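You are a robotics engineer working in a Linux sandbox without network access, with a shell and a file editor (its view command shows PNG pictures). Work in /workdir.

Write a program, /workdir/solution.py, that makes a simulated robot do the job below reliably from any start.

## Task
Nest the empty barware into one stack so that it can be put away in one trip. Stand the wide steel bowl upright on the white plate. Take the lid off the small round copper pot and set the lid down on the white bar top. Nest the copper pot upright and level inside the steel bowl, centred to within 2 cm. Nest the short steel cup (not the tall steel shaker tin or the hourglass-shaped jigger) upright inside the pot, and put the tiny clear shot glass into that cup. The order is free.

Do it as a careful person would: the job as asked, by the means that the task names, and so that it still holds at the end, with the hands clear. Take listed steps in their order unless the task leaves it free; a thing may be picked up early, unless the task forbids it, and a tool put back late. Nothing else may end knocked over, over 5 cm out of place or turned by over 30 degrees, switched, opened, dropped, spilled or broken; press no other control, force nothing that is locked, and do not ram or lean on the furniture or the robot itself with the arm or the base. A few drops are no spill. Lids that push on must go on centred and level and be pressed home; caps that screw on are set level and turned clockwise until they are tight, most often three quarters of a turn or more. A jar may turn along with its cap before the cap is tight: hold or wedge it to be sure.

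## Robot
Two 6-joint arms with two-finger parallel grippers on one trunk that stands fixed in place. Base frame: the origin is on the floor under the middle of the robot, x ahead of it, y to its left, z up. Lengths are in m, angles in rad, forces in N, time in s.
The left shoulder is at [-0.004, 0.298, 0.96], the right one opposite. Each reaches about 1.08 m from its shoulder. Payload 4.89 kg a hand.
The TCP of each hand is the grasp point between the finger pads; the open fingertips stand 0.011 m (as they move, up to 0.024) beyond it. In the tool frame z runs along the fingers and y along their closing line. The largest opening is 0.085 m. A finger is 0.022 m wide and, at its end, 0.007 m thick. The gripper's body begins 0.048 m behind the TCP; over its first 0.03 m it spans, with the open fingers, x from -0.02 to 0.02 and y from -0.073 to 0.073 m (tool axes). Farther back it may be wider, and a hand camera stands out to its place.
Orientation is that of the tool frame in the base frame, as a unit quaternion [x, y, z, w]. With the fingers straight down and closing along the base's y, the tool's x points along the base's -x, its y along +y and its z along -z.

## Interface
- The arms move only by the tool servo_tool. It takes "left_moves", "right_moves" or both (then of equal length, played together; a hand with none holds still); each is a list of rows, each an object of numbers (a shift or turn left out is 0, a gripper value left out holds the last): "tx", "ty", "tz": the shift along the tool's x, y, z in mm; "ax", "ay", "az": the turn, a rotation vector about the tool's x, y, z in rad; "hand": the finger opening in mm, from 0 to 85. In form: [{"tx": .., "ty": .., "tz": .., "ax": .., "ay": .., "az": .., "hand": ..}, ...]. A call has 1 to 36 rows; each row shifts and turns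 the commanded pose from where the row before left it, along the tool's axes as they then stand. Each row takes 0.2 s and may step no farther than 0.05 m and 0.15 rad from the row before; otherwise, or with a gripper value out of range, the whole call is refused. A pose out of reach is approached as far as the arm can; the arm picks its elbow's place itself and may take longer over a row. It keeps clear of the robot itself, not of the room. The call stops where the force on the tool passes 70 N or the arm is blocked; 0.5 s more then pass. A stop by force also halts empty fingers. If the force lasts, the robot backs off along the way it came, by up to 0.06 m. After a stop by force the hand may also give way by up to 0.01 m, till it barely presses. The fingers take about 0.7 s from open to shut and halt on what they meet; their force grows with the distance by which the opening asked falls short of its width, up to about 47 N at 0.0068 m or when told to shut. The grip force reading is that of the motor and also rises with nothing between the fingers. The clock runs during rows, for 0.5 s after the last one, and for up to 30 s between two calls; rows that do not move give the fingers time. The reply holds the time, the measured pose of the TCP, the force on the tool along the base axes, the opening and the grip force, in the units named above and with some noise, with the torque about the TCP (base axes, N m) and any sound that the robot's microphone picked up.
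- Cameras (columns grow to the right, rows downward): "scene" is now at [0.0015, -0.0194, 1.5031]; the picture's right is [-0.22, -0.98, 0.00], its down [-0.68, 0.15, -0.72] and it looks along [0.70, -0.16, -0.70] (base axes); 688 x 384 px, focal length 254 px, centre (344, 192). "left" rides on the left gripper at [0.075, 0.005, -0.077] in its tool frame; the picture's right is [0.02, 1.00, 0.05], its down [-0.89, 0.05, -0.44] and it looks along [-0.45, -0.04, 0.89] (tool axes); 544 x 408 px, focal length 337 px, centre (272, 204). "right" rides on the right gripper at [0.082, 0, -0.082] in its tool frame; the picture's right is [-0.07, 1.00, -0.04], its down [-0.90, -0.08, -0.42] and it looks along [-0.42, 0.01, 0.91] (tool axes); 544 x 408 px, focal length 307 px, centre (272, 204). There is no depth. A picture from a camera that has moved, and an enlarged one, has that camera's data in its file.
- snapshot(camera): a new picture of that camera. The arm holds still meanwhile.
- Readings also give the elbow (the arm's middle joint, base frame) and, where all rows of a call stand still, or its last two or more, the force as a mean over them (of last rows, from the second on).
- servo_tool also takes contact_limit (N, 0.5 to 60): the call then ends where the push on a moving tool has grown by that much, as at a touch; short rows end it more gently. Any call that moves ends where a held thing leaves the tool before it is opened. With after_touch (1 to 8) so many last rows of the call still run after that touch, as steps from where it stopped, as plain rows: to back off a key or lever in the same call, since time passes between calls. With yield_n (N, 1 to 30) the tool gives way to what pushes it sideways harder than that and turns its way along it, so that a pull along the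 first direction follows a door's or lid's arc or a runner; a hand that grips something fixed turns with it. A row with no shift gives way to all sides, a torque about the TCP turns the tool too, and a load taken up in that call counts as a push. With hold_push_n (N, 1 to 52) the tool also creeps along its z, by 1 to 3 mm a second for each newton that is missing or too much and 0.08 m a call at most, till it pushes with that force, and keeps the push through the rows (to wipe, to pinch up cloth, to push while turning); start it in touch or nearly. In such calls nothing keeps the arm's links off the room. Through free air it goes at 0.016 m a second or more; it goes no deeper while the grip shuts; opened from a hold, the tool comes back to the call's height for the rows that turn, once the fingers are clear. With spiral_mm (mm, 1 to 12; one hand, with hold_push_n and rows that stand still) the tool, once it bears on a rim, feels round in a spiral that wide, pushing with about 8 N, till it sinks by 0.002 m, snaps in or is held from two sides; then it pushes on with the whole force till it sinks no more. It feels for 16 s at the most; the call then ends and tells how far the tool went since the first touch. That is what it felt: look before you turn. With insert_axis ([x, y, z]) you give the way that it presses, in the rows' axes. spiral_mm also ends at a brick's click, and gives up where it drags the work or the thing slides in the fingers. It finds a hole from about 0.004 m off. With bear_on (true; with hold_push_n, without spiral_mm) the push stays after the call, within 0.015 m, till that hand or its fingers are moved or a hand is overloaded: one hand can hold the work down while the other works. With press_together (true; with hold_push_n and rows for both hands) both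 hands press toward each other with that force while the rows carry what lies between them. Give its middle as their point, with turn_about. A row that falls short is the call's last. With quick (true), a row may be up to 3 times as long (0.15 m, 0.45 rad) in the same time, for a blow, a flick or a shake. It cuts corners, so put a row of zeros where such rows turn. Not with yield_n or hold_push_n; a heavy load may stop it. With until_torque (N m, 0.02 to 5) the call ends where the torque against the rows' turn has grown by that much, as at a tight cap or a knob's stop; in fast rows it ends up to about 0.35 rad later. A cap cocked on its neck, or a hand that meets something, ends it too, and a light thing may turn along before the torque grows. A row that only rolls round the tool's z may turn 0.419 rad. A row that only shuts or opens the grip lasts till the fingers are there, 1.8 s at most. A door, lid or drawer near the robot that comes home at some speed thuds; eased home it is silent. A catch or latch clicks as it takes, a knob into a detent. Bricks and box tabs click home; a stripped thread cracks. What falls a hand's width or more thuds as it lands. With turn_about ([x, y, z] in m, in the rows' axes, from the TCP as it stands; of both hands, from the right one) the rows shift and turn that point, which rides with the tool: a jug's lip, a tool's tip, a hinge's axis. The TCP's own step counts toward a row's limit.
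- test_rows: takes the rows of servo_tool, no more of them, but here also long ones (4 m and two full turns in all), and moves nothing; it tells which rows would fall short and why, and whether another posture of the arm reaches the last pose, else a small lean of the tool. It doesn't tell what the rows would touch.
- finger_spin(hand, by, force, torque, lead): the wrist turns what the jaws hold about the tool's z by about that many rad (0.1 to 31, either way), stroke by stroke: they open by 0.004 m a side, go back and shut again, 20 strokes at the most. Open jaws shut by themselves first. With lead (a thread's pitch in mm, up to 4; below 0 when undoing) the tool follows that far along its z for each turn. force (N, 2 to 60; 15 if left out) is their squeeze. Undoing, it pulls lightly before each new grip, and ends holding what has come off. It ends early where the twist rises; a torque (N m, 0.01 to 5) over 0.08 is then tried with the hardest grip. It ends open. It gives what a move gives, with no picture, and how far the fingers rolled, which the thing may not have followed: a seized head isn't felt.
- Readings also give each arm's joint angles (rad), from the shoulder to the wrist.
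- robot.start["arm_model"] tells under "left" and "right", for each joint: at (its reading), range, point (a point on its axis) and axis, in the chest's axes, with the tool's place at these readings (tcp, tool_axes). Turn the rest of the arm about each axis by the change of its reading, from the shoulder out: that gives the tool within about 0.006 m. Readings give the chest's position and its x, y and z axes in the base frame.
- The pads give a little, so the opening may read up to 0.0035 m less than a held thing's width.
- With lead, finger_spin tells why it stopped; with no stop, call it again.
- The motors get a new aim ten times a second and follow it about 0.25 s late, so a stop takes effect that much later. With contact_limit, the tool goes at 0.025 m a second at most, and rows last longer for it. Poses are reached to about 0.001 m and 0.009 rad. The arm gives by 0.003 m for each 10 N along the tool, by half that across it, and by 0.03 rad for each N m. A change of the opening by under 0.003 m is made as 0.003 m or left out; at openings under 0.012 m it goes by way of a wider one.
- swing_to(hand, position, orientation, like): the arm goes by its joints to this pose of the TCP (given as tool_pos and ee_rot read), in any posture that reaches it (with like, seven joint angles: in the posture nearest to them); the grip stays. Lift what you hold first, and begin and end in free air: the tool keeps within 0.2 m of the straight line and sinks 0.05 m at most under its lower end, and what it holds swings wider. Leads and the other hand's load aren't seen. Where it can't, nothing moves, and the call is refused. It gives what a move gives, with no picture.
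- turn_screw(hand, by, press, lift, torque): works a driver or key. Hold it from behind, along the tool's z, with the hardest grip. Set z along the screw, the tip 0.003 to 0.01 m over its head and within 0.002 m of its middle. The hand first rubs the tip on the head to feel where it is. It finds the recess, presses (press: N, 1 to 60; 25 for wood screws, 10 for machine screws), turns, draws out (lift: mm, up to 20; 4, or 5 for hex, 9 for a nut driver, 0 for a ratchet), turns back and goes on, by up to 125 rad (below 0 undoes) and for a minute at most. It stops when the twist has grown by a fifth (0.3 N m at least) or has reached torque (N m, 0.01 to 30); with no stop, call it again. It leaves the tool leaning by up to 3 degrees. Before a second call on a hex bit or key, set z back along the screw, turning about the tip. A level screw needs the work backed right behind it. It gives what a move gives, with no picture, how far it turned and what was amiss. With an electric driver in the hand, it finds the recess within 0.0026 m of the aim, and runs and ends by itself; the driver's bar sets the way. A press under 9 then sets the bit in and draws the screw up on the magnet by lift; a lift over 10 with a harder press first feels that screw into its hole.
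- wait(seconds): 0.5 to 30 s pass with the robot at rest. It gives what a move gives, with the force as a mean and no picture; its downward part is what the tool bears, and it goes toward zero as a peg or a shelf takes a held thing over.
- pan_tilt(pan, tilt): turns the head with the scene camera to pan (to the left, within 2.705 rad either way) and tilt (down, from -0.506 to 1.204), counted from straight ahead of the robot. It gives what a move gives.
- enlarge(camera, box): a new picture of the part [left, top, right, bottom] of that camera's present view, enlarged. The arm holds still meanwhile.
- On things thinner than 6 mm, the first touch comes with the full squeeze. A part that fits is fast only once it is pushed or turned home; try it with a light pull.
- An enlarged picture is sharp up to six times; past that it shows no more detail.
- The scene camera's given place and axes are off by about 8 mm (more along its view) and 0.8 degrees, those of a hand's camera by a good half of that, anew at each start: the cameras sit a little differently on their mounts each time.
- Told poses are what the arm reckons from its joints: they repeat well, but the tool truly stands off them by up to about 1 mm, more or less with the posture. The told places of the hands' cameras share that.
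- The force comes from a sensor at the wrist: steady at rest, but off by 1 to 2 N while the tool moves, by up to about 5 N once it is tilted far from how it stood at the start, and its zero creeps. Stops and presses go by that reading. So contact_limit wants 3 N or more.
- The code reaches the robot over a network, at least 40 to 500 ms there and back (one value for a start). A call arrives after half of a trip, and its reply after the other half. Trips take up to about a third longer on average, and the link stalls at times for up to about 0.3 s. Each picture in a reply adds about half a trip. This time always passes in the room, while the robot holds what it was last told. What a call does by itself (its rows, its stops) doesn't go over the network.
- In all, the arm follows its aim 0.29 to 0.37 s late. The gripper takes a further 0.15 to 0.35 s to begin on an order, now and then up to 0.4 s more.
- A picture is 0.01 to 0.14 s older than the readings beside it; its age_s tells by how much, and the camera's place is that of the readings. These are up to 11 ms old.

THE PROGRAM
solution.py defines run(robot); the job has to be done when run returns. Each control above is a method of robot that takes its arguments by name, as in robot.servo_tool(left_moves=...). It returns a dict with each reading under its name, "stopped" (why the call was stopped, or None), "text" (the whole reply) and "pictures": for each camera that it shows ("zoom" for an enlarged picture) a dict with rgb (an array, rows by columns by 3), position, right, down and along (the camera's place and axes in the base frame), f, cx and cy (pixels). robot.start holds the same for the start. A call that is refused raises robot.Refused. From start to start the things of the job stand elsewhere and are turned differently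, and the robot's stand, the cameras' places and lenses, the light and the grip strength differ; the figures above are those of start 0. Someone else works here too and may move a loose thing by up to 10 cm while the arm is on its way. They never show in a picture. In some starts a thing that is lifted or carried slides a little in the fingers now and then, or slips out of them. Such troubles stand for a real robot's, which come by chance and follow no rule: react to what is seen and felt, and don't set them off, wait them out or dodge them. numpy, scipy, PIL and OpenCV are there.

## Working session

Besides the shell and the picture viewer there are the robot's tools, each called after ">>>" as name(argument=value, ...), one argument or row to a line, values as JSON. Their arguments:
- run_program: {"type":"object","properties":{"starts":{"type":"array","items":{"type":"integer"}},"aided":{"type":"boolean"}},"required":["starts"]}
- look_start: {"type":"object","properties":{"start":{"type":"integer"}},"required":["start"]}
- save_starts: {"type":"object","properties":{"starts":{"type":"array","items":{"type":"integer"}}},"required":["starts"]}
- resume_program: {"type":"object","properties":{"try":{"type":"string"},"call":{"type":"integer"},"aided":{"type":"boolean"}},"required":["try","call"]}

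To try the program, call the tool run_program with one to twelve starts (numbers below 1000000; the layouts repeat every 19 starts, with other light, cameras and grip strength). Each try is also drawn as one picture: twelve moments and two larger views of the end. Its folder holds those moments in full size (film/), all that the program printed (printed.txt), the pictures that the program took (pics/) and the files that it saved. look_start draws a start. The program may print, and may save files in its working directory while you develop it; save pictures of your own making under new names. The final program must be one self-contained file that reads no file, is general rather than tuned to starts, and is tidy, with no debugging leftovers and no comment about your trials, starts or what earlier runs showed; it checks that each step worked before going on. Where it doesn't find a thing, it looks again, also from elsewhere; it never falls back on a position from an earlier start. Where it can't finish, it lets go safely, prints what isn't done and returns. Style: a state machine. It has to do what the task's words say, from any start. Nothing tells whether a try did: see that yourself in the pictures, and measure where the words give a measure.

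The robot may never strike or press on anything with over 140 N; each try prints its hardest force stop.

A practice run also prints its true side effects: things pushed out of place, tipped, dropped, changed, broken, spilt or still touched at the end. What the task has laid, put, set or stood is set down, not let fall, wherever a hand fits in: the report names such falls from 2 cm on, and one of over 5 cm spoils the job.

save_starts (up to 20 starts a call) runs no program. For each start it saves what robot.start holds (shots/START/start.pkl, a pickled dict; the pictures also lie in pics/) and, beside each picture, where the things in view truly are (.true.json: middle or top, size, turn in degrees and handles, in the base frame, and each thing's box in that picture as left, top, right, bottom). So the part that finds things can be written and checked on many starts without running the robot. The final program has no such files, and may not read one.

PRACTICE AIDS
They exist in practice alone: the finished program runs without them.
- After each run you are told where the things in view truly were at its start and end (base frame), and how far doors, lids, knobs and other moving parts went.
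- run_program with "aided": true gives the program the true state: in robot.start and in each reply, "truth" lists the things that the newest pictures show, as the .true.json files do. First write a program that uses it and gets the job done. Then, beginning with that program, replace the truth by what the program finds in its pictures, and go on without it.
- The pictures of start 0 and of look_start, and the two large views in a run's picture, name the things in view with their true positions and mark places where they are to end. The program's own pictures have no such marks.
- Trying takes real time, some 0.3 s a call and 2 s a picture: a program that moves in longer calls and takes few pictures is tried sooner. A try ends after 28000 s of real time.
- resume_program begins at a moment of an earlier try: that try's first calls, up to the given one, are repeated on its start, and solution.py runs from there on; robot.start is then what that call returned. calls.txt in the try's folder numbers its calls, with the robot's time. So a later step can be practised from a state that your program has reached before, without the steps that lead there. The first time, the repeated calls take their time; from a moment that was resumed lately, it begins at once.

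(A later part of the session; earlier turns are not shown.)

View /workdir/pics/a.png

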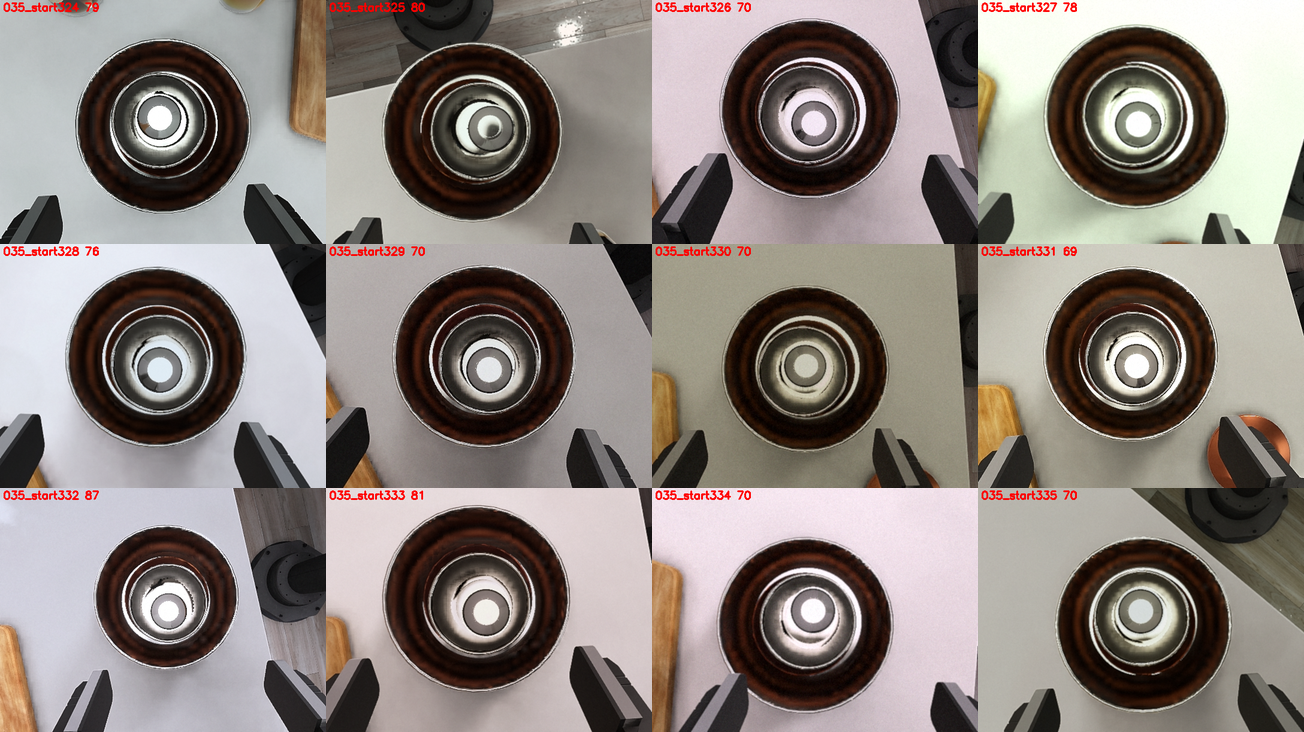

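>>> run_program(
  starts=[400,401,402,403,404,405,406,407,408,409,410,411],
)

```text
start 400: the program ran to its end; ended at 240 s after 161 calls; force stops 0; side effects: none; picture: runs/036_start400/film.png
truly, at the start (base frame, m): steel ice bowl middle [0.632, -0.373, 0.942], turned 7.0 degrees; side plate middle [0.801, -0.06, 0.907], turned -149.0 degrees; copper lid middle [0.8, 0.286, 0.98], turned -69.0 degrees; white bar top top [0.925, -0.181, 0.897], turned -93.0 degrees; copper pot middle [0.8, 0.286, 0.933], turned -69.0 degrees; steel julep cup middle [0.611, -0.082, 0.951], turned -6.0 degrees; shot glass middle [0.661, 0.265, 0.927], turned -89.0 degrees; coffee liqueur bottle stopper middle [0.681, 0.125, 1.128], turned -53.0 degrees; coffee liqueur bottle middle [0.681, 0.125, 1.013], turned -53.0 degrees; banana liqueur bottle stopper middle [0.905, 0.127, 1.179], turned 116.0 degrees
truly, at the end (base frame, m): steel ice bowl middle [0.801, -0.06, 0.949], turned 34.0 degrees; side plate middle [0.801, -0.06, 0.907], turned -149.0 degrees; copper lid middle [0.87, 0.46, 0.913], turned -54.0 degrees; white bar top top [0.925, -0.181, 0.897], turned -93.0 degrees; copper pot middle [0.8, -0.061, 0.943], turned -65.0 degrees; steel julep cup middle [0.796, -0.055, 0.965], turned -10.0 degrees; coffee liqueur bottle stopper middle [0.681, 0.125, 1.128], turned -53.0 degrees
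The barware is nested.

start 401: the program ran to its end; ended at 194 s after 140 calls; force stops 0; side effects: none; picture: runs/036_start401/film.png
truly, at the start (base frame, m): steel ice bowl middle [0.827, -0.412, 0.943], turned 119.0 degrees; side plate middle [0.615, 0.041, 0.908], turned 92.0 degrees; copper lid middle [0.694, 0.425, 0.98], turned -13.0 degrees; white bar top top [0.892, -0.089, 0.898], turned -93.0 degrees; copper pot middle [0.694, 0.425, 0.934], turned -13.0 degrees; steel julep cup middle [0.565, -0.261, 0.952], turned -108.0 degrees; shot glass middle [0.58, 0.244, 0.928], turned 27.0 degrees
truly, at the end (base frame, m): steel ice bowl middle [0.615, 0.041, 0.95], turned 149.0 degrees; side plate middle [0.615, 0.041, 0.908], turned 92.0 degrees; copper lid middle [0.72, 0.61, 0.913], turned 2.0 degrees; white bar top top [0.892, -0.089, 0.898], turned -93.0 degrees; copper pot middle [0.617, 0.041, 0.944], turned -42.0 degrees; ice bowl top [0.615, 0.041, 0.908], turned 149.0 degrees; steel julep cup middle [0.617, 0.045, 0.966], turned -95.0 degrees; copper pot top [0.617, 0.041, 0.912], turned -42.0 degrees; shot glass middle [0.626, 0.042, 0.946], turned -2.0 degrees
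The barware is nested.

start 402: the program ran to its end; ended at 185 s after 139 calls; force stops 0; side effects: none; picture: runs/036_start402/film.png
truly, at the start (base frame, m): steel ice bowl middle [0.924, -0.304, 0.936], turned -63.0 degrees; side plate middle [0.78, 0.099, 0.901], turned 160.0 degrees; copper lid middle [0.865, 0.36, 0.974], turned 91.0 degrees; white bar top top [0.967, -0.058, 0.891], turned -90.0 degrees; copper pot middle [0.865, 0.36, 0.927], turned 91.0 degrees; steel julep cup middle [0.712, -0.129, 0.945], turned -36.0 degrees; shot glass middle [0.68, 0.259, 0.921], turned 31.0 degrees; mint amaro bottle cap middle [0.783, -0.512, 1.168], turned 159.0 degrees
truly, at the end (base frame, m): steel ice bowl middle [0.78, 0.099, 0.943], turned -25.0 degrees; side plate middle [0.78, 0.099, 0.901], turned 161.0 degrees; copper lid middle [0.87, 0.55, 0.907], turned 76.0 degrees; white bar top top [0.967, -0.058, 0.891], turned -90.0 degrees; copper pot middle [0.782, 0.1, 0.938], turned 76.0 degrees; ice bowl top [0.78, 0.099, 0.902], turned -25.0 degrees; steel julep cup middle [0.781, 0.107, 0.96], turned -49.0 degrees; copper pot top [0.782, 0.1, 0.906], turned 76.0 degrees; shot glass middle [0.786, 0.116, 0.94], turned 10.0 degrees; mint amaro bottle cap middle [0.783, -0.512, 1.168], turned 159.0 degrees
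The barware is nested.

start 403: the program ran to its end; ended at 215 s after 141 calls; force stops 0; side effects: none; picture: runs/036_start403/film.png
truly, at the start (base frame, m): steel ice bowl middle [1.013, -0.421, 0.952], turned -112.0 degrees; side plate middle [0.821, -0.032, 0.917], turned -86.0 degrees; copper lid middle [0.713, 0.319, 0.99], turned 150.0 degrees; white bar top top [0.967, -0.149, 0.907], turned -91.0 degrees; copper pot middle [0.713, 0.319, 0.943], turned 150.0 degrees; steel julep cup middle [0.651, -0.252, 0.961], turned 56.0 degrees; shot glass middle [0.889, 0.206, 0.937], turned -62.0 degrees
truly, at the end (base frame, m): steel ice bowl middle [0.82, -0.034, 0.959], turned -146.0 degrees; side plate middle [0.82, -0.034, 0.917], turned -86.0 degrees; copper lid middle [0.72, 0.16, 0.923], turned 134.0 degrees; white bar top top [0.967, -0.149, 0.907], turned -91.0 degrees; copper pot middle [0.826, -0.032, 0.954], turned 155.0 degrees; steel julep cup middle [0.824, -0.028, 0.976], turned 25.0 degrees; copper pot top [0.826, -0.032, 0.922], turned 155.0 degrees; shot glass middle [0.829, -0.033, 0.956], turned -46.0 degrees
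The barware is nested.

start 404: the program ran to its end; ended at 230 s after 152 calls; force stops 0; side effects: none; picture: runs/036_start404/film.png
truly, at the start (base frame, m): steel ice bowl middle [0.808, -0.289, 0.953], turned 84.0 degrees; side plate middle [0.737, -0.022, 0.917], turned -75.0 degrees; copper lid middle [0.878, 0.296, 0.99], turned 174.0 degrees; white bar top top [0.892, -0.147, 0.907], turned -94.0 degrees; copper pot middle [0.878, 0.296, 0.943], turned 174.0 degrees; steel julep cup middle [0.619, -0.176, 0.961], turned 68.0 degrees; copper pot top [0.878, 0.296, 0.911], turned 174.0 degrees; shot glass middle [0.741, 0.299, 0.937], turned -37.0 degrees; dry vermouth bottle cap middle [0.588, -0.447, 1.162], turned -118.0 degrees; dry vermouth bottle middle [0.588, -0.447, 1.04], turned -118.0 degrees
truly, at the end (base frame, m): steel ice bowl middle [0.737, -0.023, 0.959], turned 100.0 degrees; side plate middle [0.737, -0.023, 0.917], turned -75.0 degrees; copper lid middle [0.779, 0.459, 0.923], turned -156.0 degrees; white bar top top [0.892, -0.147, 0.907], turned -94.0 degrees; copper pot middle [0.738, -0.021, 0.954], turned 131.0 degrees; ice bowl top [0.737, -0.023, 0.918], turned 100.0 degrees; steel julep cup middle [0.738, -0.021, 0.976], turned 52.0 degrees; copper pot top [0.738, -0.021, 0.922], turned 131.0 degrees; shot glass middle [0.742, -0.014, 0.956], turned -65.0 degrees; dry vermouth bottle cap middle [0.588, -0.447, 1.162], turned -118.0 degrees; dry vermouth bottle middle [0.588, -0.447, 1.04], turned -118.0 degrees
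The barware is nested.

start 405: the program ran to its end; ended at 219 s after 141 calls; force stops 0; side effects: none; picture: runs/036_start405/film.png
truly, at the start (base frame, m): steel ice bowl middle [0.796, -0.282, 0.954], turned -89.0 degrees; side plate middle [0.736, 0.081, 0.918], turned 153.0 degrees; copper lid middle [0.633, 0.375, 0.991], turned -132.0 degrees; white bar top top [0.885, -0.138, 0.908], turned -92.0 degrees; copper pot middle [0.633, 0.375, 0.944], turned -132.0 degrees; steel julep cup middle [0.609, -0.238, 0.962], turned 120.0 degrees; shot glass middle [0.819, 0.262, 0.938], turned 164.0 degrees
truly, at the end (base frame, m): steel ice bowl middle [0.739, 0.08, 0.96], turned -63.0 degrees; side plate middle [0.739, 0.08, 0.918], turned 155.0 degrees; copper lid middle [0.661, 0.55, 0.924], turned -117.0 degrees; white bar top top [0.885, -0.138, 0.908], turned -92.0 degrees; copper pot middle [0.737, 0.08, 0.955], turned -144.0 degrees; ice bowl top [0.739, 0.08, 0.919], turned -63.0 degrees; steel julep cup middle [0.739, 0.081, 0.977], turned 122.0 degrees; copper pot top [0.737, 0.08, 0.923], turned -144.0 degrees; shot glass middle [0.737, 0.083, 0.957], turned 131.0 degrees
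The barware is nested.

start 406: the program ran to its end; ended at 220 s after 138 calls; force stops 0; side effects: none; picture: runs/036_start406/film.png
truly, at the start (base frame, m): steel ice bowl middle [0.962, -0.27, 0.949], turned -77.0 degrees; side plate middle [0.821, 0.123, 0.913], turned 14.0 degrees; copper lid middle [0.764, 0.447, 0.986], turned 138.0 degrees; white bar top top [0.976, 0.014, 0.903], turned -86.0 degrees; copper pot middle [0.764, 0.447, 0.939], turned 138.0 degrees; steel julep cup middle [0.685, -0.14, 0.957], turned -4.0 degrees; shot glass middle [0.649, 0.12, 0.933], turned -13.0 degrees; rested tequila bottle stopper middle [0.637, 0.599, 1.225], turned -114.0 degrees; rested tequila bottle middle [0.637, 0.599, 1.065], turned -114.0 degrees
truly, at the end (base frame, m): steel ice bowl middle [0.822, 0.123, 0.955], turned -64.0 degrees; side plate middle [0.822, 0.123, 0.913], turned 14.0 degrees; copper lid middle [0.69, 0.31, 0.919], turned 169.0 degrees; white bar top top [0.976, 0.014, 0.903], turned -86.0 degrees; copper pot middle [0.826, 0.124, 0.95], turned 91.0 degrees; ice bowl top [0.822, 0.123, 0.914], turned -64.0 degrees; steel julep cup middle [0.828, 0.131, 0.972], turned 13.0 degrees; copper pot top [0.826, 0.124, 0.918], turned 91.0 degrees; shot glass middle [0.832, 0.14, 0.952], turned -18.0 degrees; rested tequila bottle stopper middle [0.637, 0.599, 1.225], turned -114.0 degrees
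The barware is nested.

start 407: the program ran to its end; ended at 238 s after 171 calls; force stops 0; side effects: none; picture: runs/036_start407/film.png
truly, at the start (base frame, m): steel ice bowl middle [0.867, -0.48, 0.942], turned 119.0 degrees; side plate middle [0.805, -0.006, 0.907], turned -95.0 degrees; copper lid middle [0.816, 0.248, 0.979], turned 38.0 degrees; white bar top top [0.938, -0.132, 0.897], turned -90.0 degrees; copper pot middle [0.816, 0.248, 0.933], turned 38.0 degrees; steel julep cup middle [0.665, -0.235, 0.951], turned 24.0 degrees; shot glass middle [0.752, 0.378, 0.927], turned 10.0 degrees; mint amaro bottle cap middle [0.65, -0.431, 1.173], turned -68.0 degrees
truly, at the end (base frame, m): steel ice bowl middle [0.807, -0.007, 0.948], turned 113.0 degrees; side plate middle [0.807, -0.007, 0.907], turned -96.0 degrees; copper lid middle [0.69, 0.16, 0.912], turned 23.0 degrees; white bar top top [0.938, -0.132, 0.897], turned -90.0 degrees; copper pot middle [0.807, -0.007, 0.943], turned -7.0 degrees; ice bowl top [0.807, -0.007, 0.907], turned 113.0 degrees; steel julep cup middle [0.804, 0.0, 0.965], turned 51.0 degrees; copper pot top [0.807, -0.007, 0.911], turned -7.0 degrees; shot glass middle [0.802, -0.003, 0.945], turned -9.0 degrees; mint amaro bottle cap middle [0.65, -0.431, 1.173], turned -68.0 degrees; blackcurrant liqueur bottle cap middle [0.823, -0.291, 1.187], turned -166.0 degrees
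The shot glass slipped from the fingers.
The barware is nested.

start 408: the program ran to its end; ended at 204 s after 140 calls; force stops 0; side effects: none; picture: runs/036_start408/film.png
truly, at the start (base frame, m): steel ice bowl middle [0.983, -0.253, 0.938], turned -176.0 degrees; side plate middle [0.749, -0.04, 0.903], turned 31.0 degrees; copper lid middle [0.733, 0.296, 0.975], turned 40.0 degrees; white bar top top [0.956, -0.183, 0.893], turned -93.0 degrees; copper pot middle [0.733, 0.296, 0.929], turned 40.0 degrees; steel julep cup middle [0.638, -0.3, 0.947], turned 64.0 degrees; shot glass middle [0.662, 0.119, 0.923], turned -173.0 degrees; apricot brandy bottle stopper middle [0.661, -0.503, 1.083], turned -33.0 degrees
truly, at the end (base frame, m): steel ice bowl middle [0.749, -0.041, 0.945], turned 135.0 degrees; side plate middle [0.749, -0.04, 0.903], turned 32.0 degrees; copper lid middle [0.749, 0.49, 0.908], turned 55.0 degrees; white bar top top [0.956, -0.183, 0.893], turned -93.0 degrees; copper pot middle [0.752, -0.041, 0.939], turned 30.0 degrees; ice bowl top [0.749, -0.041, 0.903], turned 135.0 degrees; steel julep cup middle [0.753, -0.037, 0.961], turned 81.0 degrees; copper pot top [0.751, -0.041, 0.907], turned 30.0 degrees; shot glass middle [0.751, -0.039, 0.941], turned -174.0 degrees; apricot brandy bottle stopper middle [0.661, -0.503, 1.083], turned -33.0 degrees
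The barware is nested.

start 409: the program ran to its end; ended at 209 s after 140 calls; force stops 0; side effects: none; picture: runs/036_start409/film.png
truly, at the start (base frame, m): steel ice bowl middle [0.771, -0.326, 0.955], turned 100.0 degrees; side plate middle [0.785, -0.048, 0.919], turned -121.0 degrees; copper lid middle [0.839, 0.221, 0.992], turned -95.0 degrees; white bar top top [0.91, -0.188, 0.91], turned -95.0 degrees; copper pot middle [0.839, 0.221, 0.945], turned -95.0 degrees; ice bowl top [0.771, -0.326, 0.913], turned 100.0 degrees; steel julep cup middle [0.605, -0.142, 0.963], turned -117.0 degrees; shot glass middle [0.624, 0.277, 0.939], turned -135.0 degrees; coffee liqueur bottle stopper middle [0.636, -0.538, 1.14], turned -4.0 degrees; coffee liqueur bottle middle [0.636, -0.538, 1.025], turned -4.0 degrees
truly, at the end (base frame, m): steel ice bowl middle [0.785, -0.048, 0.961], turned 112.0 degrees; side plate middle [0.785, -0.048, 0.919], turned -121.0 degrees; copper lid middle [0.81, 0.399, 0.925], turned -125.0 degrees; white bar top top [0.91, -0.188, 0.91], turned -95.0 degrees; copper pot middle [0.785, -0.049, 0.956], turned -98.0 degrees; ice bowl top [0.785, -0.048, 0.92], turned 112.0 degrees; steel julep cup middle [0.785, -0.049, 0.978], turned -87.0 degrees; copper pot top [0.785, -0.049, 0.924], turned -98.0 degrees; shot glass middle [0.78, -0.043, 0.958], turned -120.0 degrees; coffee liqueur bottle stopper middle [0.636, -0.538, 1.14], turned -4.0 degrees
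The barware is nested.

start 410: the program ran to its end; ended at 206 s after 151 calls; force stops 0; side effects: none; picture: runs/036_start410/film.png
truly, at the start (base frame, m): steel ice bowl middle [0.735, -0.355, 0.954], turned -13.0 degrees; side plate middle [0.797, 0.009, 0.919], turned 28.0 degrees; copper lid middle [0.631, 0.203, 0.991], turned 94.0 degrees; white bar top top [0.916, -0.173, 0.909], turned -95.0 degrees; copper pot middle [0.631, 0.203, 0.945], turned 94.0 degrees; steel julep cup middle [0.694, -0.188, 0.963], turned 29.0 degrees; shot glass middle [0.79, 0.307, 0.939], turned 14.0 degrees
truly, at the end (base frame, m): steel ice bowl middle [0.797, 0.008, 0.961], turned 3.0 degrees; side plate middle [0.797, 0.008, 0.919], turned 28.0 degrees; copper lid middle [0.84, 0.19, 0.924], turned 96.0 degrees; white bar top top [0.916, -0.173, 0.909], turned -95.0 degrees; copper pot middle [0.798, 0.007, 0.955], turned 73.0 degrees; steel julep cup middle [0.793, 0.005, 0.977], turned 21.0 degrees; shot glass middle [0.792, -0.004, 0.957], turned 66.0 degrees; rested tequila bottle stopper middle [0.687, 0.483, 1.23], turned -44.0 degrees
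The barware is nested.

start 411: the program ran to its end; ended at 211 s after 152 calls; force stops 0; side effects: none; picture: runs/036_start411/film.png
truly, at the start (base frame, m): steel ice bowl middle [0.932, -0.264, 0.936], turned 89.0 degrees; side plate middle [0.731, 0.093, 0.901], turned 10.0 degrees; copper lid middle [0.772, 0.412, 0.973], turned 174.0 degrees; white bar top top [0.978, 0.002, 0.891], turned -85.0 degrees; copper pot middle [0.772, 0.412, 0.927], turned 174.0 degrees; steel julep cup middle [0.689, -0.227, 0.945], turned 107.0 degrees; shot glass middle [0.653, 0.437, 0.921], turned 58.0 degrees; vodka bottle cap middle [0.905, 0.229, 1.139], turned 173.0 degrees
truly, at the end (base frame, m): steel ice bowl middle [0.732, 0.094, 0.943], turned 117.0 degrees; side plate middle [0.732, 0.094, 0.901], turned 10.0 degrees; copper lid middle [0.72, 0.58, 0.906], turned -171.0 degrees; white bar top top [0.978, 0.002, 0.891], turned -85.0 degrees; copper pot middle [0.734, 0.095, 0.937], turned 159.0 degrees; ice bowl top [0.732, 0.094, 0.901], turned 117.0 degrees; steel julep cup middle [0.732, 0.089, 0.959], turned 109.0 degrees; copper pot top [0.734, 0.095, 0.905], turned 159.0 degrees; shot glass middle [0.731, 0.08, 0.939], turned 25.0 degrees
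The barware is nested.
```

```bash
cd /workdir; ls; wc -l solution.py; ls runs/036_start400/pics | tail -40; cat runs/036_start400/printed.txt
```

```text
data
dev
pics
runs
shots
solution.py
start0
1380 solution.py
151_zoom.json
151_zoom.png
154_zoom.json
154_zoom.png
155_right.json
155_right.png
156_zoom.json
156_zoom.png
159_zoom.json
159_zoom.png
160_right.json
160_right.png
161_zoom.json
161_zoom.png
164_zoom.json
164_zoom.png
165_right.json
165_right.png
166_zoom.json
166_zoom.png
176_zoom.json
176_zoom.png
177_zoom.json
177_zoom.png
178_zoom.json
178_zoom.png
181_zoom.json
181_zoom.png
183_zoom.json
183_zoom.png
184_zoom.json
184_zoom.png
185_zoom.json
185_zoom.png
186_zoom.json
186_zoom.png
187_zoom.json
187_zoom.png
188_zoom.json
188_zoom.png
The barware is nested.
```

>>> run_program(
  starts=[412,413,414,415,416,417,418,419,420,421,422,423],
)

```text
start 412: the program ran to its end; ended at 199 s after 148 calls; force stops 0; side effects: none; picture: runs/037_start412/film.png
truly, at the start (base frame, m): steel ice bowl middle [0.703, -0.371, 0.938], turned 72.0 degrees; side plate middle [0.744, 0.069, 0.903], turned -80.0 degrees; copper lid middle [0.781, 0.33, 0.975], turned -64.0 degrees; white bar top top [0.892, -0.074, 0.893], turned -87.0 degrees; copper pot middle [0.781, 0.33, 0.929], turned -64.0 degrees; ice bowl top [0.703, -0.371, 0.897], turned 72.0 degrees; steel julep cup middle [0.74, -0.119, 0.947], turned -174.0 degrees; shot glass middle [0.576, 0.102, 0.923], turned -79.0 degrees; orange aperitif bottle cap middle [0.878, -0.237, 1.178], turned 122.0 degrees; malt whiskey bottle stopper middle [0.689, -0.635, 1.132], turned -23.0 degrees; orange aperitif bottle middle [0.878, -0.237, 1.041], turned 122.0 degrees
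truly, at the end (base frame, m): steel ice bowl middle [0.745, 0.069, 0.944], turned 117.0 degrees; side plate middle [0.745, 0.069, 0.903], turned -80.0 degrees; copper lid middle [0.691, 0.49, 0.908], turned -79.0 degrees; white bar top top [0.892, -0.074, 0.893], turned -87.0 degrees; copper pot middle [0.746, 0.068, 0.939], turned -66.0 degrees; ice bowl top [0.745, 0.069, 0.903], turned 117.0 degrees; steel julep cup middle [0.748, 0.074, 0.961], turned -176.0 degrees; copper pot top [0.746, 0.068, 0.907], turned -66.0 degrees; shot glass middle [0.747, 0.076, 0.941], turned -82.0 degrees; malt whiskey bottle stopper middle [0.689, -0.635, 1.132], turned -23.0 degrees
The barware is nested.

start 413: the program ran to its end; ended at 269 s after 139 calls; force stops 0; side effects: none; picture: runs/037_start413/film.png
truly, at the start (base frame, m): steel ice bowl middle [0.932, -0.266, 0.935], turned 102.0 degrees; side plate middle [0.848, -0.034, 0.9], turned 72.0 degrees; copper lid middle [0.737, 0.244, 0.972], turned -108.0 degrees; white bar top top [0.964, -0.18, 0.89], turned -93.0 degrees; copper pot middle [0.737, 0.244, 0.926], turned -108.0 degrees; steel julep cup middle [0.646, -0.339, 0.944], turned 47.0 degrees; shot glass middle [0.647, 0.013, 0.92], turned -97.0 degrees
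truly, at the end (base frame, m): steel ice bowl middle [0.85, -0.033, 0.942], turned 128.0 degrees; side plate middle [0.85, -0.033, 0.9], turned 73.0 degrees; copper lid middle [0.871, 0.369, 0.905], turned -109.0 degrees; white bar top top [0.964, -0.18, 0.89], turned -93.0 degrees; copper pot middle [0.856, -0.034, 0.936], turned -102.0 degrees; ice bowl top [0.85, -0.033, 0.9], turned 128.0 degrees; steel julep cup middle [0.854, -0.035, 0.958], turned 35.0 degrees; copper pot top [0.856, -0.034, 0.904], turned -102.0 degrees
The barware is nested.

start 414: the program ran to its end; ended at 188 s after 138 calls; force stops 0; side effects: none; picture: runs/037_start414/film.png
truly, at the start (base frame, m): steel ice bowl middle [0.918, -0.405, 0.952], turned -61.0 degrees; side plate middle [0.808, 0.019, 0.916], turned -87.0 degrees; copper lid middle [0.727, 0.369, 0.989], turned 134.0 degrees; white bar top top [0.972, -0.128, 0.906], turned -91.0 degrees; copper pot middle [0.727, 0.369, 0.942], turned 134.0 degrees; steel julep cup middle [0.673, -0.158, 0.96], turned 89.0 degrees; shot glass middle [0.896, 0.151, 0.936], turned -120.0 degrees; malt whiskey bottle stopper middle [0.679, -0.322, 1.146], turned 89.0 degrees
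truly, at the end (base frame, m): steel ice bowl middle [0.808, 0.019, 0.958], turned -62.0 degrees; side plate middle [0.808, 0.019, 0.916], turned -87.0 degrees; copper lid middle [0.78, 0.55, 0.922], turned 134.0 degrees; white bar top top [0.972, -0.128, 0.906], turned -91.0 degrees; copper pot middle [0.809, 0.019, 0.953], turned 134.0 degrees; ice bowl top [0.808, 0.019, 0.917], turned -62.0 degrees; steel julep cup middle [0.808, 0.024, 0.975], turned 105.0 degrees; copper pot top [0.809, 0.019, 0.921], turned 134.0 degrees; shot glass middle [0.807, 0.025, 0.955], turned -138.0 degrees; malt whiskey bottle stopper middle [0.679, -0.322, 1.146], turned 89.0 degrees
The barware is nested.

start 415: the program ran to its end; ended at 297 s after 156 calls; force stops 0; side effects: none; picture: runs/037_start415/film.png
truly, at the start (base frame, m): steel ice bowl middle [0.656, -0.44, 0.954], turned 60.0 degrees; side plate middle [0.79, -0.023, 0.919], turned -88.0 degrees; copper lid middle [0.776, 0.362, 0.991], turned 98.0 degrees; white bar top top [0.945, -0.153, 0.909], turned -92.0 degrees; copper pot middle [0.776, 0.362, 0.945], turned 98.0 degrees; ice bowl top [0.656, -0.44, 0.913], turned 60.0 degrees; steel julep cup middle [0.719, -0.184, 0.963], turned -39.0 degrees; shot glass middle [0.658, 0.058, 0.939], turned -175.0 degrees; rested tequila bottle stopper middle [0.847, -0.311, 1.23], turned 92.0 degrees
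truly, at the end (base frame, m): steel ice bowl middle [0.79, -0.026, 0.962], turned 102.0 degrees; side plate middle [0.789, -0.024, 0.919], turned -87.0 degrees; copper lid middle [0.75, 0.551, 0.924], turned 97.0 degrees; white bar top top [0.945, -0.153, 0.909], turned -92.0 degrees; copper pot middle [0.79, -0.024, 0.957], turned 98.0 degrees; ice bowl top [0.79, -0.027, 0.921], turned 102.0 degrees; steel julep cup middle [0.788, -0.02, 0.979], turned -25.0 degrees; copper pot top [0.79, -0.025, 0.925], turned 98.0 degrees; shot glass middle [0.781, -0.013, 0.958], turned -154.0 degrees; rested tequila bottle stopper middle [0.847, -0.311, 1.23], turned 92.0 degrees
The copper lid slipped from the fingers.
The barware is nested.

start 416: the program ran to its end; ended at 234 s after 166 calls; force stops 0; side effects: none; picture: runs/037_start416/film.png
truly, at the start (base frame, m): steel ice bowl middle [0.811, -0.453, 0.935], turned 85.0 degrees; side plate middle [0.77, -0.05, 0.9], turned 179.0 degrees; copper lid middle [0.8, 0.313, 0.973], turned -104.0 degrees; white bar top top [0.96, -0.189, 0.89], turned -94.0 degrees; copper pot middle [0.8, 0.313, 0.926], turned -104.0 degrees; steel julep cup middle [0.651, -0.345, 0.944], turned 174.0 degrees; shot glass middle [0.757, 0.187, 0.92], turned -115.0 degrees
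truly, at the end (base frame, m): steel ice bowl middle [0.77, -0.05, 0.942], turned 101.0 degrees; side plate middle [0.77, -0.05, 0.9], turned 179.0 degrees; copper lid middle [0.872, 0.13, 0.906], turned -119.0 degrees; white bar top top [0.96, -0.189, 0.89], turned -94.0 degrees; copper pot middle [0.772, -0.047, 0.937], turned -112.0 degrees; ice bowl top [0.771, -0.05, 0.901], turned 101.0 degrees; steel julep cup middle [0.773, -0.045, 0.959], turned -166.0 degrees; copper pot top [0.772, -0.047, 0.905], turned -112.0 degrees; shot glass middle [0.771, -0.037, 0.939], turned -85.0 degrees
The copper pot slipped from the fingers.
The barware is nested.

start 417: the program ran to its end; ended at 217 s after 142 calls; force stops 0; side effects: none; picture: runs/037_start417/film.png
truly, at the start (base frame, m): steel ice bowl middle [0.944, -0.283, 0.949], turned -96.0 degrees; side plate middle [0.699, 0.097, 0.914], turned 14.0 degrees; copper lid middle [0.65, 0.323, 0.986], turned -19.0 degrees; white bar top top [0.889, 0.002, 0.904], turned -83.0 degrees; copper pot middle [0.65, 0.323, 0.94], turned -19.0 degrees; steel julep cup middle [0.667, -0.132, 0.958], turned -25.0 degrees; shot glass middle [0.676, 0.441, 0.934], turned 94.0 degrees; black rum bottle cap middle [0.746, 0.592, 1.149], turned 145.0 degrees
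truly, at the end (base frame, m): steel ice bowl middle [0.699, 0.097, 0.955], turned -65.0 degrees; side plate middle [0.699, 0.097, 0.914], turned 14.0 degrees; copper lid middle [0.571, 0.55, 0.919], turned -4.0 degrees; white bar top top [0.889, 0.002, 0.904], turned -83.0 degrees; copper pot middle [0.699, 0.097, 0.95], turned -33.0 degrees; ice bowl top [0.699, 0.097, 0.914], turned -65.0 degrees; steel julep cup middle [0.695, 0.095, 0.972], turned -12.0 degrees; copper pot top [0.699, 0.097, 0.918], turned -33.0 degrees; shot glass middle [0.7, 0.094, 0.952], turned 91.0 degrees; black rum bottle cap middle [0.746, 0.592, 1.149], turned 145.0 degrees
The barware is nested.

start 418: the program ran to its end; ended at 313 s after 178 calls; force stops 0; side effects: none; picture: runs/037_start418/film.png
truly, at the start (base frame, m): steel ice bowl middle [0.764, -0.332, 0.944], turned 94.0 degrees; side plate middle [0.743, -0.055, 0.908], turned -87.0 degrees; copper lid middle [0.798, 0.171, 0.981], turned -32.0 degrees; white bar top top [0.875, -0.206, 0.898], turned -96.0 degrees; copper pot middle [0.798, 0.171, 0.934], turned -32.0 degrees; steel julep cup middle [0.571, -0.267, 0.952], turned -45.0 degrees; shot glass middle [0.621, 0.084, 0.928], turned 25.0 degrees; orange curacao bottle cap middle [0.635, 0.236, 1.14], turned 164.0 degrees; orange curacao bottle middle [0.635, 0.236, 1.022], turned 164.0 degrees
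truly, at the end (base frame, m): steel ice bowl middle [0.746, -0.055, 0.95], turned 161.0 degrees; side plate middle [0.746, -0.055, 0.908], turned -88.0 degrees; copper lid middle [0.839, -0.26, 0.914], turned -50.0 degrees; white bar top top [0.875, -0.206, 0.898], turned -96.0 degrees; copper pot middle [0.749, -0.057, 0.945], turned -55.0 degrees; ice bowl top [0.746, -0.055, 0.909], turned 161.0 degrees; steel julep cup middle [0.75, -0.058, 0.967], turned -30.0 degrees; copper pot top [0.749, -0.057, 0.913], turned -55.0 degrees; shot glass middle [0.754, -0.067, 0.947], turned 76.0 degrees; orange curacao bottle cap middle [0.635, 0.236, 1.14], turned 164.0 degrees; walnut amaro bottle cap middle [0.746, -0.54, 1.19], turned -169.0 degrees
The copper pot slipped from the fingers.
The copper pot slipped from the fingers.
The barware is nested.

start 419: the program ran to its end; ended at 217 s after 157 calls; force stops 0; side effects: none; picture: runs/037_start419/film.png
truly, at the start (base frame, m): steel ice bowl middle [0.632, -0.373, 0.942], turned 7.0 degrees; side plate middle [0.801, -0.06, 0.907], turned -149.0 degrees; copper lid middle [0.8, 0.286, 0.98], turned -69.0 degrees; white bar top top [0.925, -0.181, 0.897], turned -93.0 degrees; copper pot middle [0.8, 0.286, 0.933], turned -69.0 degrees; ice bowl top [0.632, -0.373, 0.901], turned 7.0 degrees; steel julep cup middle [0.611, -0.082, 0.951], turned -6.0 degrees; shot glass middle [0.661, 0.265, 0.927], turned -89.0 degrees; coffee liqueur bottle stopper middle [0.681, 0.125, 1.128], turned -53.0 degrees
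truly, at the end (base frame, m): steel ice bowl middle [0.801, -0.06, 0.949], turned 24.0 degrees; side plate middle [0.801, -0.06, 0.907], turned -149.0 degrees; copper lid middle [0.869, 0.459, 0.913], turned -54.0 degrees; white bar top top [0.925, -0.181, 0.897], turned -93.0 degrees; copper pot middle [0.802, -0.062, 0.943], turned -84.0 degrees; steel julep cup middle [0.796, -0.059, 0.965], turned -25.0 degrees; shot glass middle [0.792, -0.05, 0.945], turned -115.0 degrees; coffee liqueur bottle stopper middle [0.681, 0.125, 1.128], turned -53.0 degrees
The barware is nested.

start 420: the program ran to its end; ended at 208 s after 144 calls; force stops 0; side effects: none; picture: runs/037_start420/film.png
truly, at the start (base frame, m): steel ice bowl middle [0.827, -0.412, 0.943], turned 119.0 degrees; side plate middle [0.615, 0.041, 0.908], turned 92.0 degrees; copper lid middle [0.694, 0.425, 0.98], turned -13.0 degrees; white bar top top [0.892, -0.089, 0.898], turned -93.0 degrees; copper pot middle [0.694, 0.425, 0.934], turned -13.0 degrees; steel julep cup middle [0.565, -0.261, 0.952], turned -108.0 degrees; shot glass middle [0.58, 0.244, 0.928], turned 27.0 degrees
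truly, at the end (base frame, m): steel ice bowl middle [0.615, 0.041, 0.95], turned 149.0 degrees; side plate middle [0.615, 0.041, 0.908], turned 92.0 degrees; copper lid middle [0.69, 0.611, 0.913], turned 2.0 degrees; white bar top top [0.892, -0.089, 0.898], turned -93.0 degrees; copper pot middle [0.618, 0.042, 0.944], turned -44.0 degrees; ice bowl top [0.615, 0.041, 0.908], turned 149.0 degrees; steel julep cup middle [0.617, 0.044, 0.966], turned -95.0 degrees; copper pot top [0.618, 0.042, 0.912], turned -44.0 degrees; shot glass middle [0.618, 0.053, 0.946], turned -2.0 degrees
The barware is nested.

start 421: the program ran to its end; ended at 216 s after 156 calls; force stops 0; side effects: none; picture: runs/037_start421/film.png
truly, at the start (base frame, m): steel ice bowl middle [0.924, -0.304, 0.936], turned -63.0 degrees; side plate middle [0.78, 0.099, 0.901], turned 160.0 degrees; copper lid middle [0.865, 0.36, 0.974], turned 91.0 degrees; white bar top top [0.967, -0.058, 0.891], turned -90.0 degrees; copper pot middle [0.865, 0.36, 0.927], turned 91.0 degrees; steel julep cup middle [0.712, -0.129, 0.945], turned -36.0 degrees; copper pot top [0.865, 0.36, 0.895], turned 91.0 degrees; shot glass middle [0.68, 0.259, 0.921], turned 31.0 degrees
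truly, at the end (base frame, m): steel ice bowl middle [0.78, 0.1, 0.943], turned -6.0 degrees; side plate middle [0.78, 0.1, 0.901], turned 160.0 degrees; copper lid middle [0.871, 0.55, 0.907], turned 76.0 degrees; white bar top top [0.967, -0.058, 0.891], turned -90.0 degrees; copper pot middle [0.782, 0.101, 0.938], turned 76.0 degrees; ice bowl top [0.78, 0.099, 0.902], turned -6.0 degrees; steel julep cup middle [0.783, 0.108, 0.96], turned -52.0 degrees; copper pot top [0.782, 0.101, 0.906], turned 76.0 degrees; shot glass middle [0.788, 0.116, 0.94], turned 16.0 degrees; mint amaro bottle cap middle [0.783, -0.512, 1.168], turned 159.0 degrees
The steel bowl slipped from the fingers.
The barware is nested.

start 422: the program ran to its end; ended at 225 s after 153 calls; force stops 0; side effects: none; picture: runs/037_start422/film.png
truly, at the start (base frame, m): steel ice bowl middle [1.013, -0.421, 0.952], turned -112.0 degrees; side plate middle [0.821, -0.032, 0.917], turned -86.0 degrees; copper lid middle [0.713, 0.319, 0.99], turned 150.0 degrees; white bar top top [0.967, -0.149, 0.907], turned -91.0 degrees; copper pot middle [0.713, 0.319, 0.943], turned 150.0 degrees; steel julep cup middle [0.651, -0.252, 0.961], turned 56.0 degrees; shot glass middle [0.889, 0.206, 0.937], turned -62.0 degrees
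truly, at the end (base frame, m): steel ice bowl middle [0.821, -0.033, 0.959], turned -147.0 degrees; side plate middle [0.821, -0.033, 0.917], turned -86.0 degrees; copper lid middle [0.72, 0.159, 0.923], turned 135.0 degrees; white bar top top [0.967, -0.149, 0.907], turned -91.0 degrees; copper pot middle [0.826, -0.031, 0.954], turned 156.0 degrees; steel julep cup middle [0.824, -0.03, 0.976], turned 25.0 degrees; copper pot top [0.826, -0.031, 0.922], turned 156.0 degrees; shot glass middle [0.821, -0.029, 0.956], turned -51.0 degrees
The barware is nested.

start 423: the program ran to its end; ended at 220 s after 140 calls; force stops 0; side effects: none; picture: runs/037_start423/film.png
truly, at the start (base frame, m): steel ice bowl middle [0.808, -0.289, 0.953], turned 84.0 degrees; side plate middle [0.737, -0.022, 0.917], turned -75.0 degrees; copper lid middle [0.878, 0.296, 0.99], turned 174.0 degrees; white bar top top [0.892, -0.147, 0.907], turned -94.0 degrees; copper pot middle [0.878, 0.296, 0.943], turned 174.0 degrees; steel julep cup middle [0.619, -0.176, 0.961], turned 68.0 degrees; copper pot top [0.878, 0.296, 0.911], turned 174.0 degrees; shot glass middle [0.741, 0.299, 0.937], turned -37.0 degrees; dry vermouth bottle cap middle [0.588, -0.446, 1.162], turned -118.0 degrees; dry vermouth bottle middle [0.588, -0.446, 1.04], turned -118.0 degrees
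truly, at the end (base frame, m): steel ice bowl middle [0.738, -0.022, 0.959], turned 99.0 degrees; side plate middle [0.738, -0.022, 0.917], turned -75.0 degrees; copper lid middle [0.781, 0.461, 0.923], turned -156.0 degrees; white bar top top [0.892, -0.147, 0.907], turned -94.0 degrees; copper pot middle [0.738, -0.021, 0.954], turned 126.0 degrees; ice bowl top [0.738, -0.023, 0.918], turned 99.0 degrees; steel julep cup middle [0.737, -0.018, 0.976], turned 50.0 degrees; copper pot top [0.738, -0.021, 0.922], turned 126.0 degrees; shot glass middle [0.737, -0.02, 0.956], turned -55.0 degrees; dry vermouth bottle cap middle [0.588, -0.446, 1.162], turned -118.0 degrees; dry vermouth bottle middle [0.588, -0.446, 1.04], turned -118.0 degrees
The barware is nested.
```

```bash
cd /workdir; cat dev/sheet.py; tail -45 runs/036_start400/calls.txt | cut -c1-170; echo; tail -45 runs/037_start413/calls.txt | cut -c1-170; ls runs/037_start413/pics | grep png | tail -20
```

```text
import sys
from PIL import Image, ImageDraw
def sheet(out, files, cols, scale=1.0):
    ims=[Image.open(f).convert('RGB') if isinstance(f,str) else Image.fromarray(f) for f in files]
    if scale!=1: ims=[i.resize((int(i.width*scale),int(i.height*scale)),Image.LANCZOS) for i in ims]
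    w=max(i.width for i in ims); h=max(i.height for i in ims)
    W=Image.new('RGB',(w*cols,h*((len(ims)+cols-1)//cols)))
    for k,i in enumerate(ims):
        if isinstance(files[k],str): ImageDraw.Draw(i).text((3,3),'/'.join(files[k].split('/')[-3::2]),fill=(255,0,0))
        W.paste(i,((k%cols)*w,(k//cols)*h))
    W.save(out)
if __name__=='__main__':
    sheet(sys.argv[1],sys.argv[4:],int(sys.argv[2]),float(sys.argv[3]))
117 172.8 s enlarge
118 173.1 s snapshot
119 173.3 s enlarge
120 180.9 s servo_tool
121 182.7 s servo_tool
122 184.3 s servo_tool
123 185.9 s servo_tool
124 187.5 s servo_tool
125 189.3 s servo_tool
126 189.4 s enlarge
127 189.7 s snapshot
128 189.9 s enlarge
129 195.3 s servo_tool
130 195.4 s enlarge
131 195.7 s snapshot
132 195.9 s enlarge
133 198.8 s servo_tool
134 200.6 s servo_tool
135 200.7 s enlarge
136 201.0 s snapshot
137 201.2 s enlarge
138 207.2 s servo_tool
139 207.3 s enlarge
140 207.6 s snapshot
141 207.8 s enlarge
142 214.5 s servo_tool
143 215.7 s servo_tool
144 217.3 s servo_tool
145 218.7 s servo_tool
146 220.3 s servo_tool
147 222.3 s servo_tool
148 224.1 s servo_tool
149 229.5 s servo_tool
150 229.6 s enlarge
151 229.9 s enlarge
152 230.1 s enlarge
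153 232.9 s servo_tool
154 233.0 s enlarge
155 237.9 s servo_tool
156 238.1 s enlarge
157 238.3 s enlarge
158 238.5 s enlarge
159 238.9 s enlarge
160 239.2 s enlarge
161 239.4 s enlarge

95 185.2 s servo_tool
96 185.7 s enlarge
97 186.5 s snapshot
98 187.3 s enlarge
99 195.2 s servo_tool
100 197.2 s servo_tool
101 199.2 s servo_tool
102 201.0 s servo_tool
103 203.0 s servo_tool
104 205.2 s servo_tool
105 205.9 s enlarge
106 206.7 s snapshot
107 207.5 s enlarge
108 212.8 s servo_tool
109 213.4 s enlarge
110 214.2 s snapshot
111 214.9 s enlarge
112 218.4 s servo_tool
113 220.6 s servo_tool
114 221.3 s enlarge
115 222.0 s snapshot
116 222.8 s enlarge
117 226.5 s servo_tool
118 227.1 s enlarge
119 227.9 s snapshot
120 228.7 s enlarge
121 236.2 s servo_tool
122 238.1 s servo_tool
123 240.1 s servo_tool
124 242.0 s servo_tool
125 244.1 s servo_tool
126 246.3 s servo_tool
127 251.5 s servo_tool
128 252.1 s enlarge
129 252.9 s enlarge
130 253.7 s enlarge
131 257.1 s servo_tool
132 257.7 s enlarge
133 263.8 s servo_tool
134 264.4 s enlarge
135 265.1 s enlarge
136 266.0 s enlarge
137 267.0 s enlarge
138 267.8 s enlarge
139 268.7 s enlarge
132_zoom.png
134_zoom.png
135_right.png
136_zoom.png
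140_zoom.png
141_right.png
142_zoom.png
144_zoom.png
145_right.png
146_zoom.png
156_zoom.png
157_zoom.png
158_zoom.png
160_zoom.png
162_zoom.png
163_zoom.png
165_zoom.png
166_zoom.png
167_zoom.png
168_zoom.png
```

```bash
cd /workdir; A=runs/036_start400/pics; B=runs/037_start413/pics; python3 dev/sheet.py /tmp/chk.png 4 0.7 $A/176_zoom.png $A/177_zoom.png $A/178_zoom.png $A/181_zoom.png $B/156_zoom.png $B/157_zoom.png $B/158_zoom.png $B/160_zoom.png; python3 -c "
from PIL import Image; print(Image.open('/tmp/chk.png').size)"
```

```text
(1924, 570)
```

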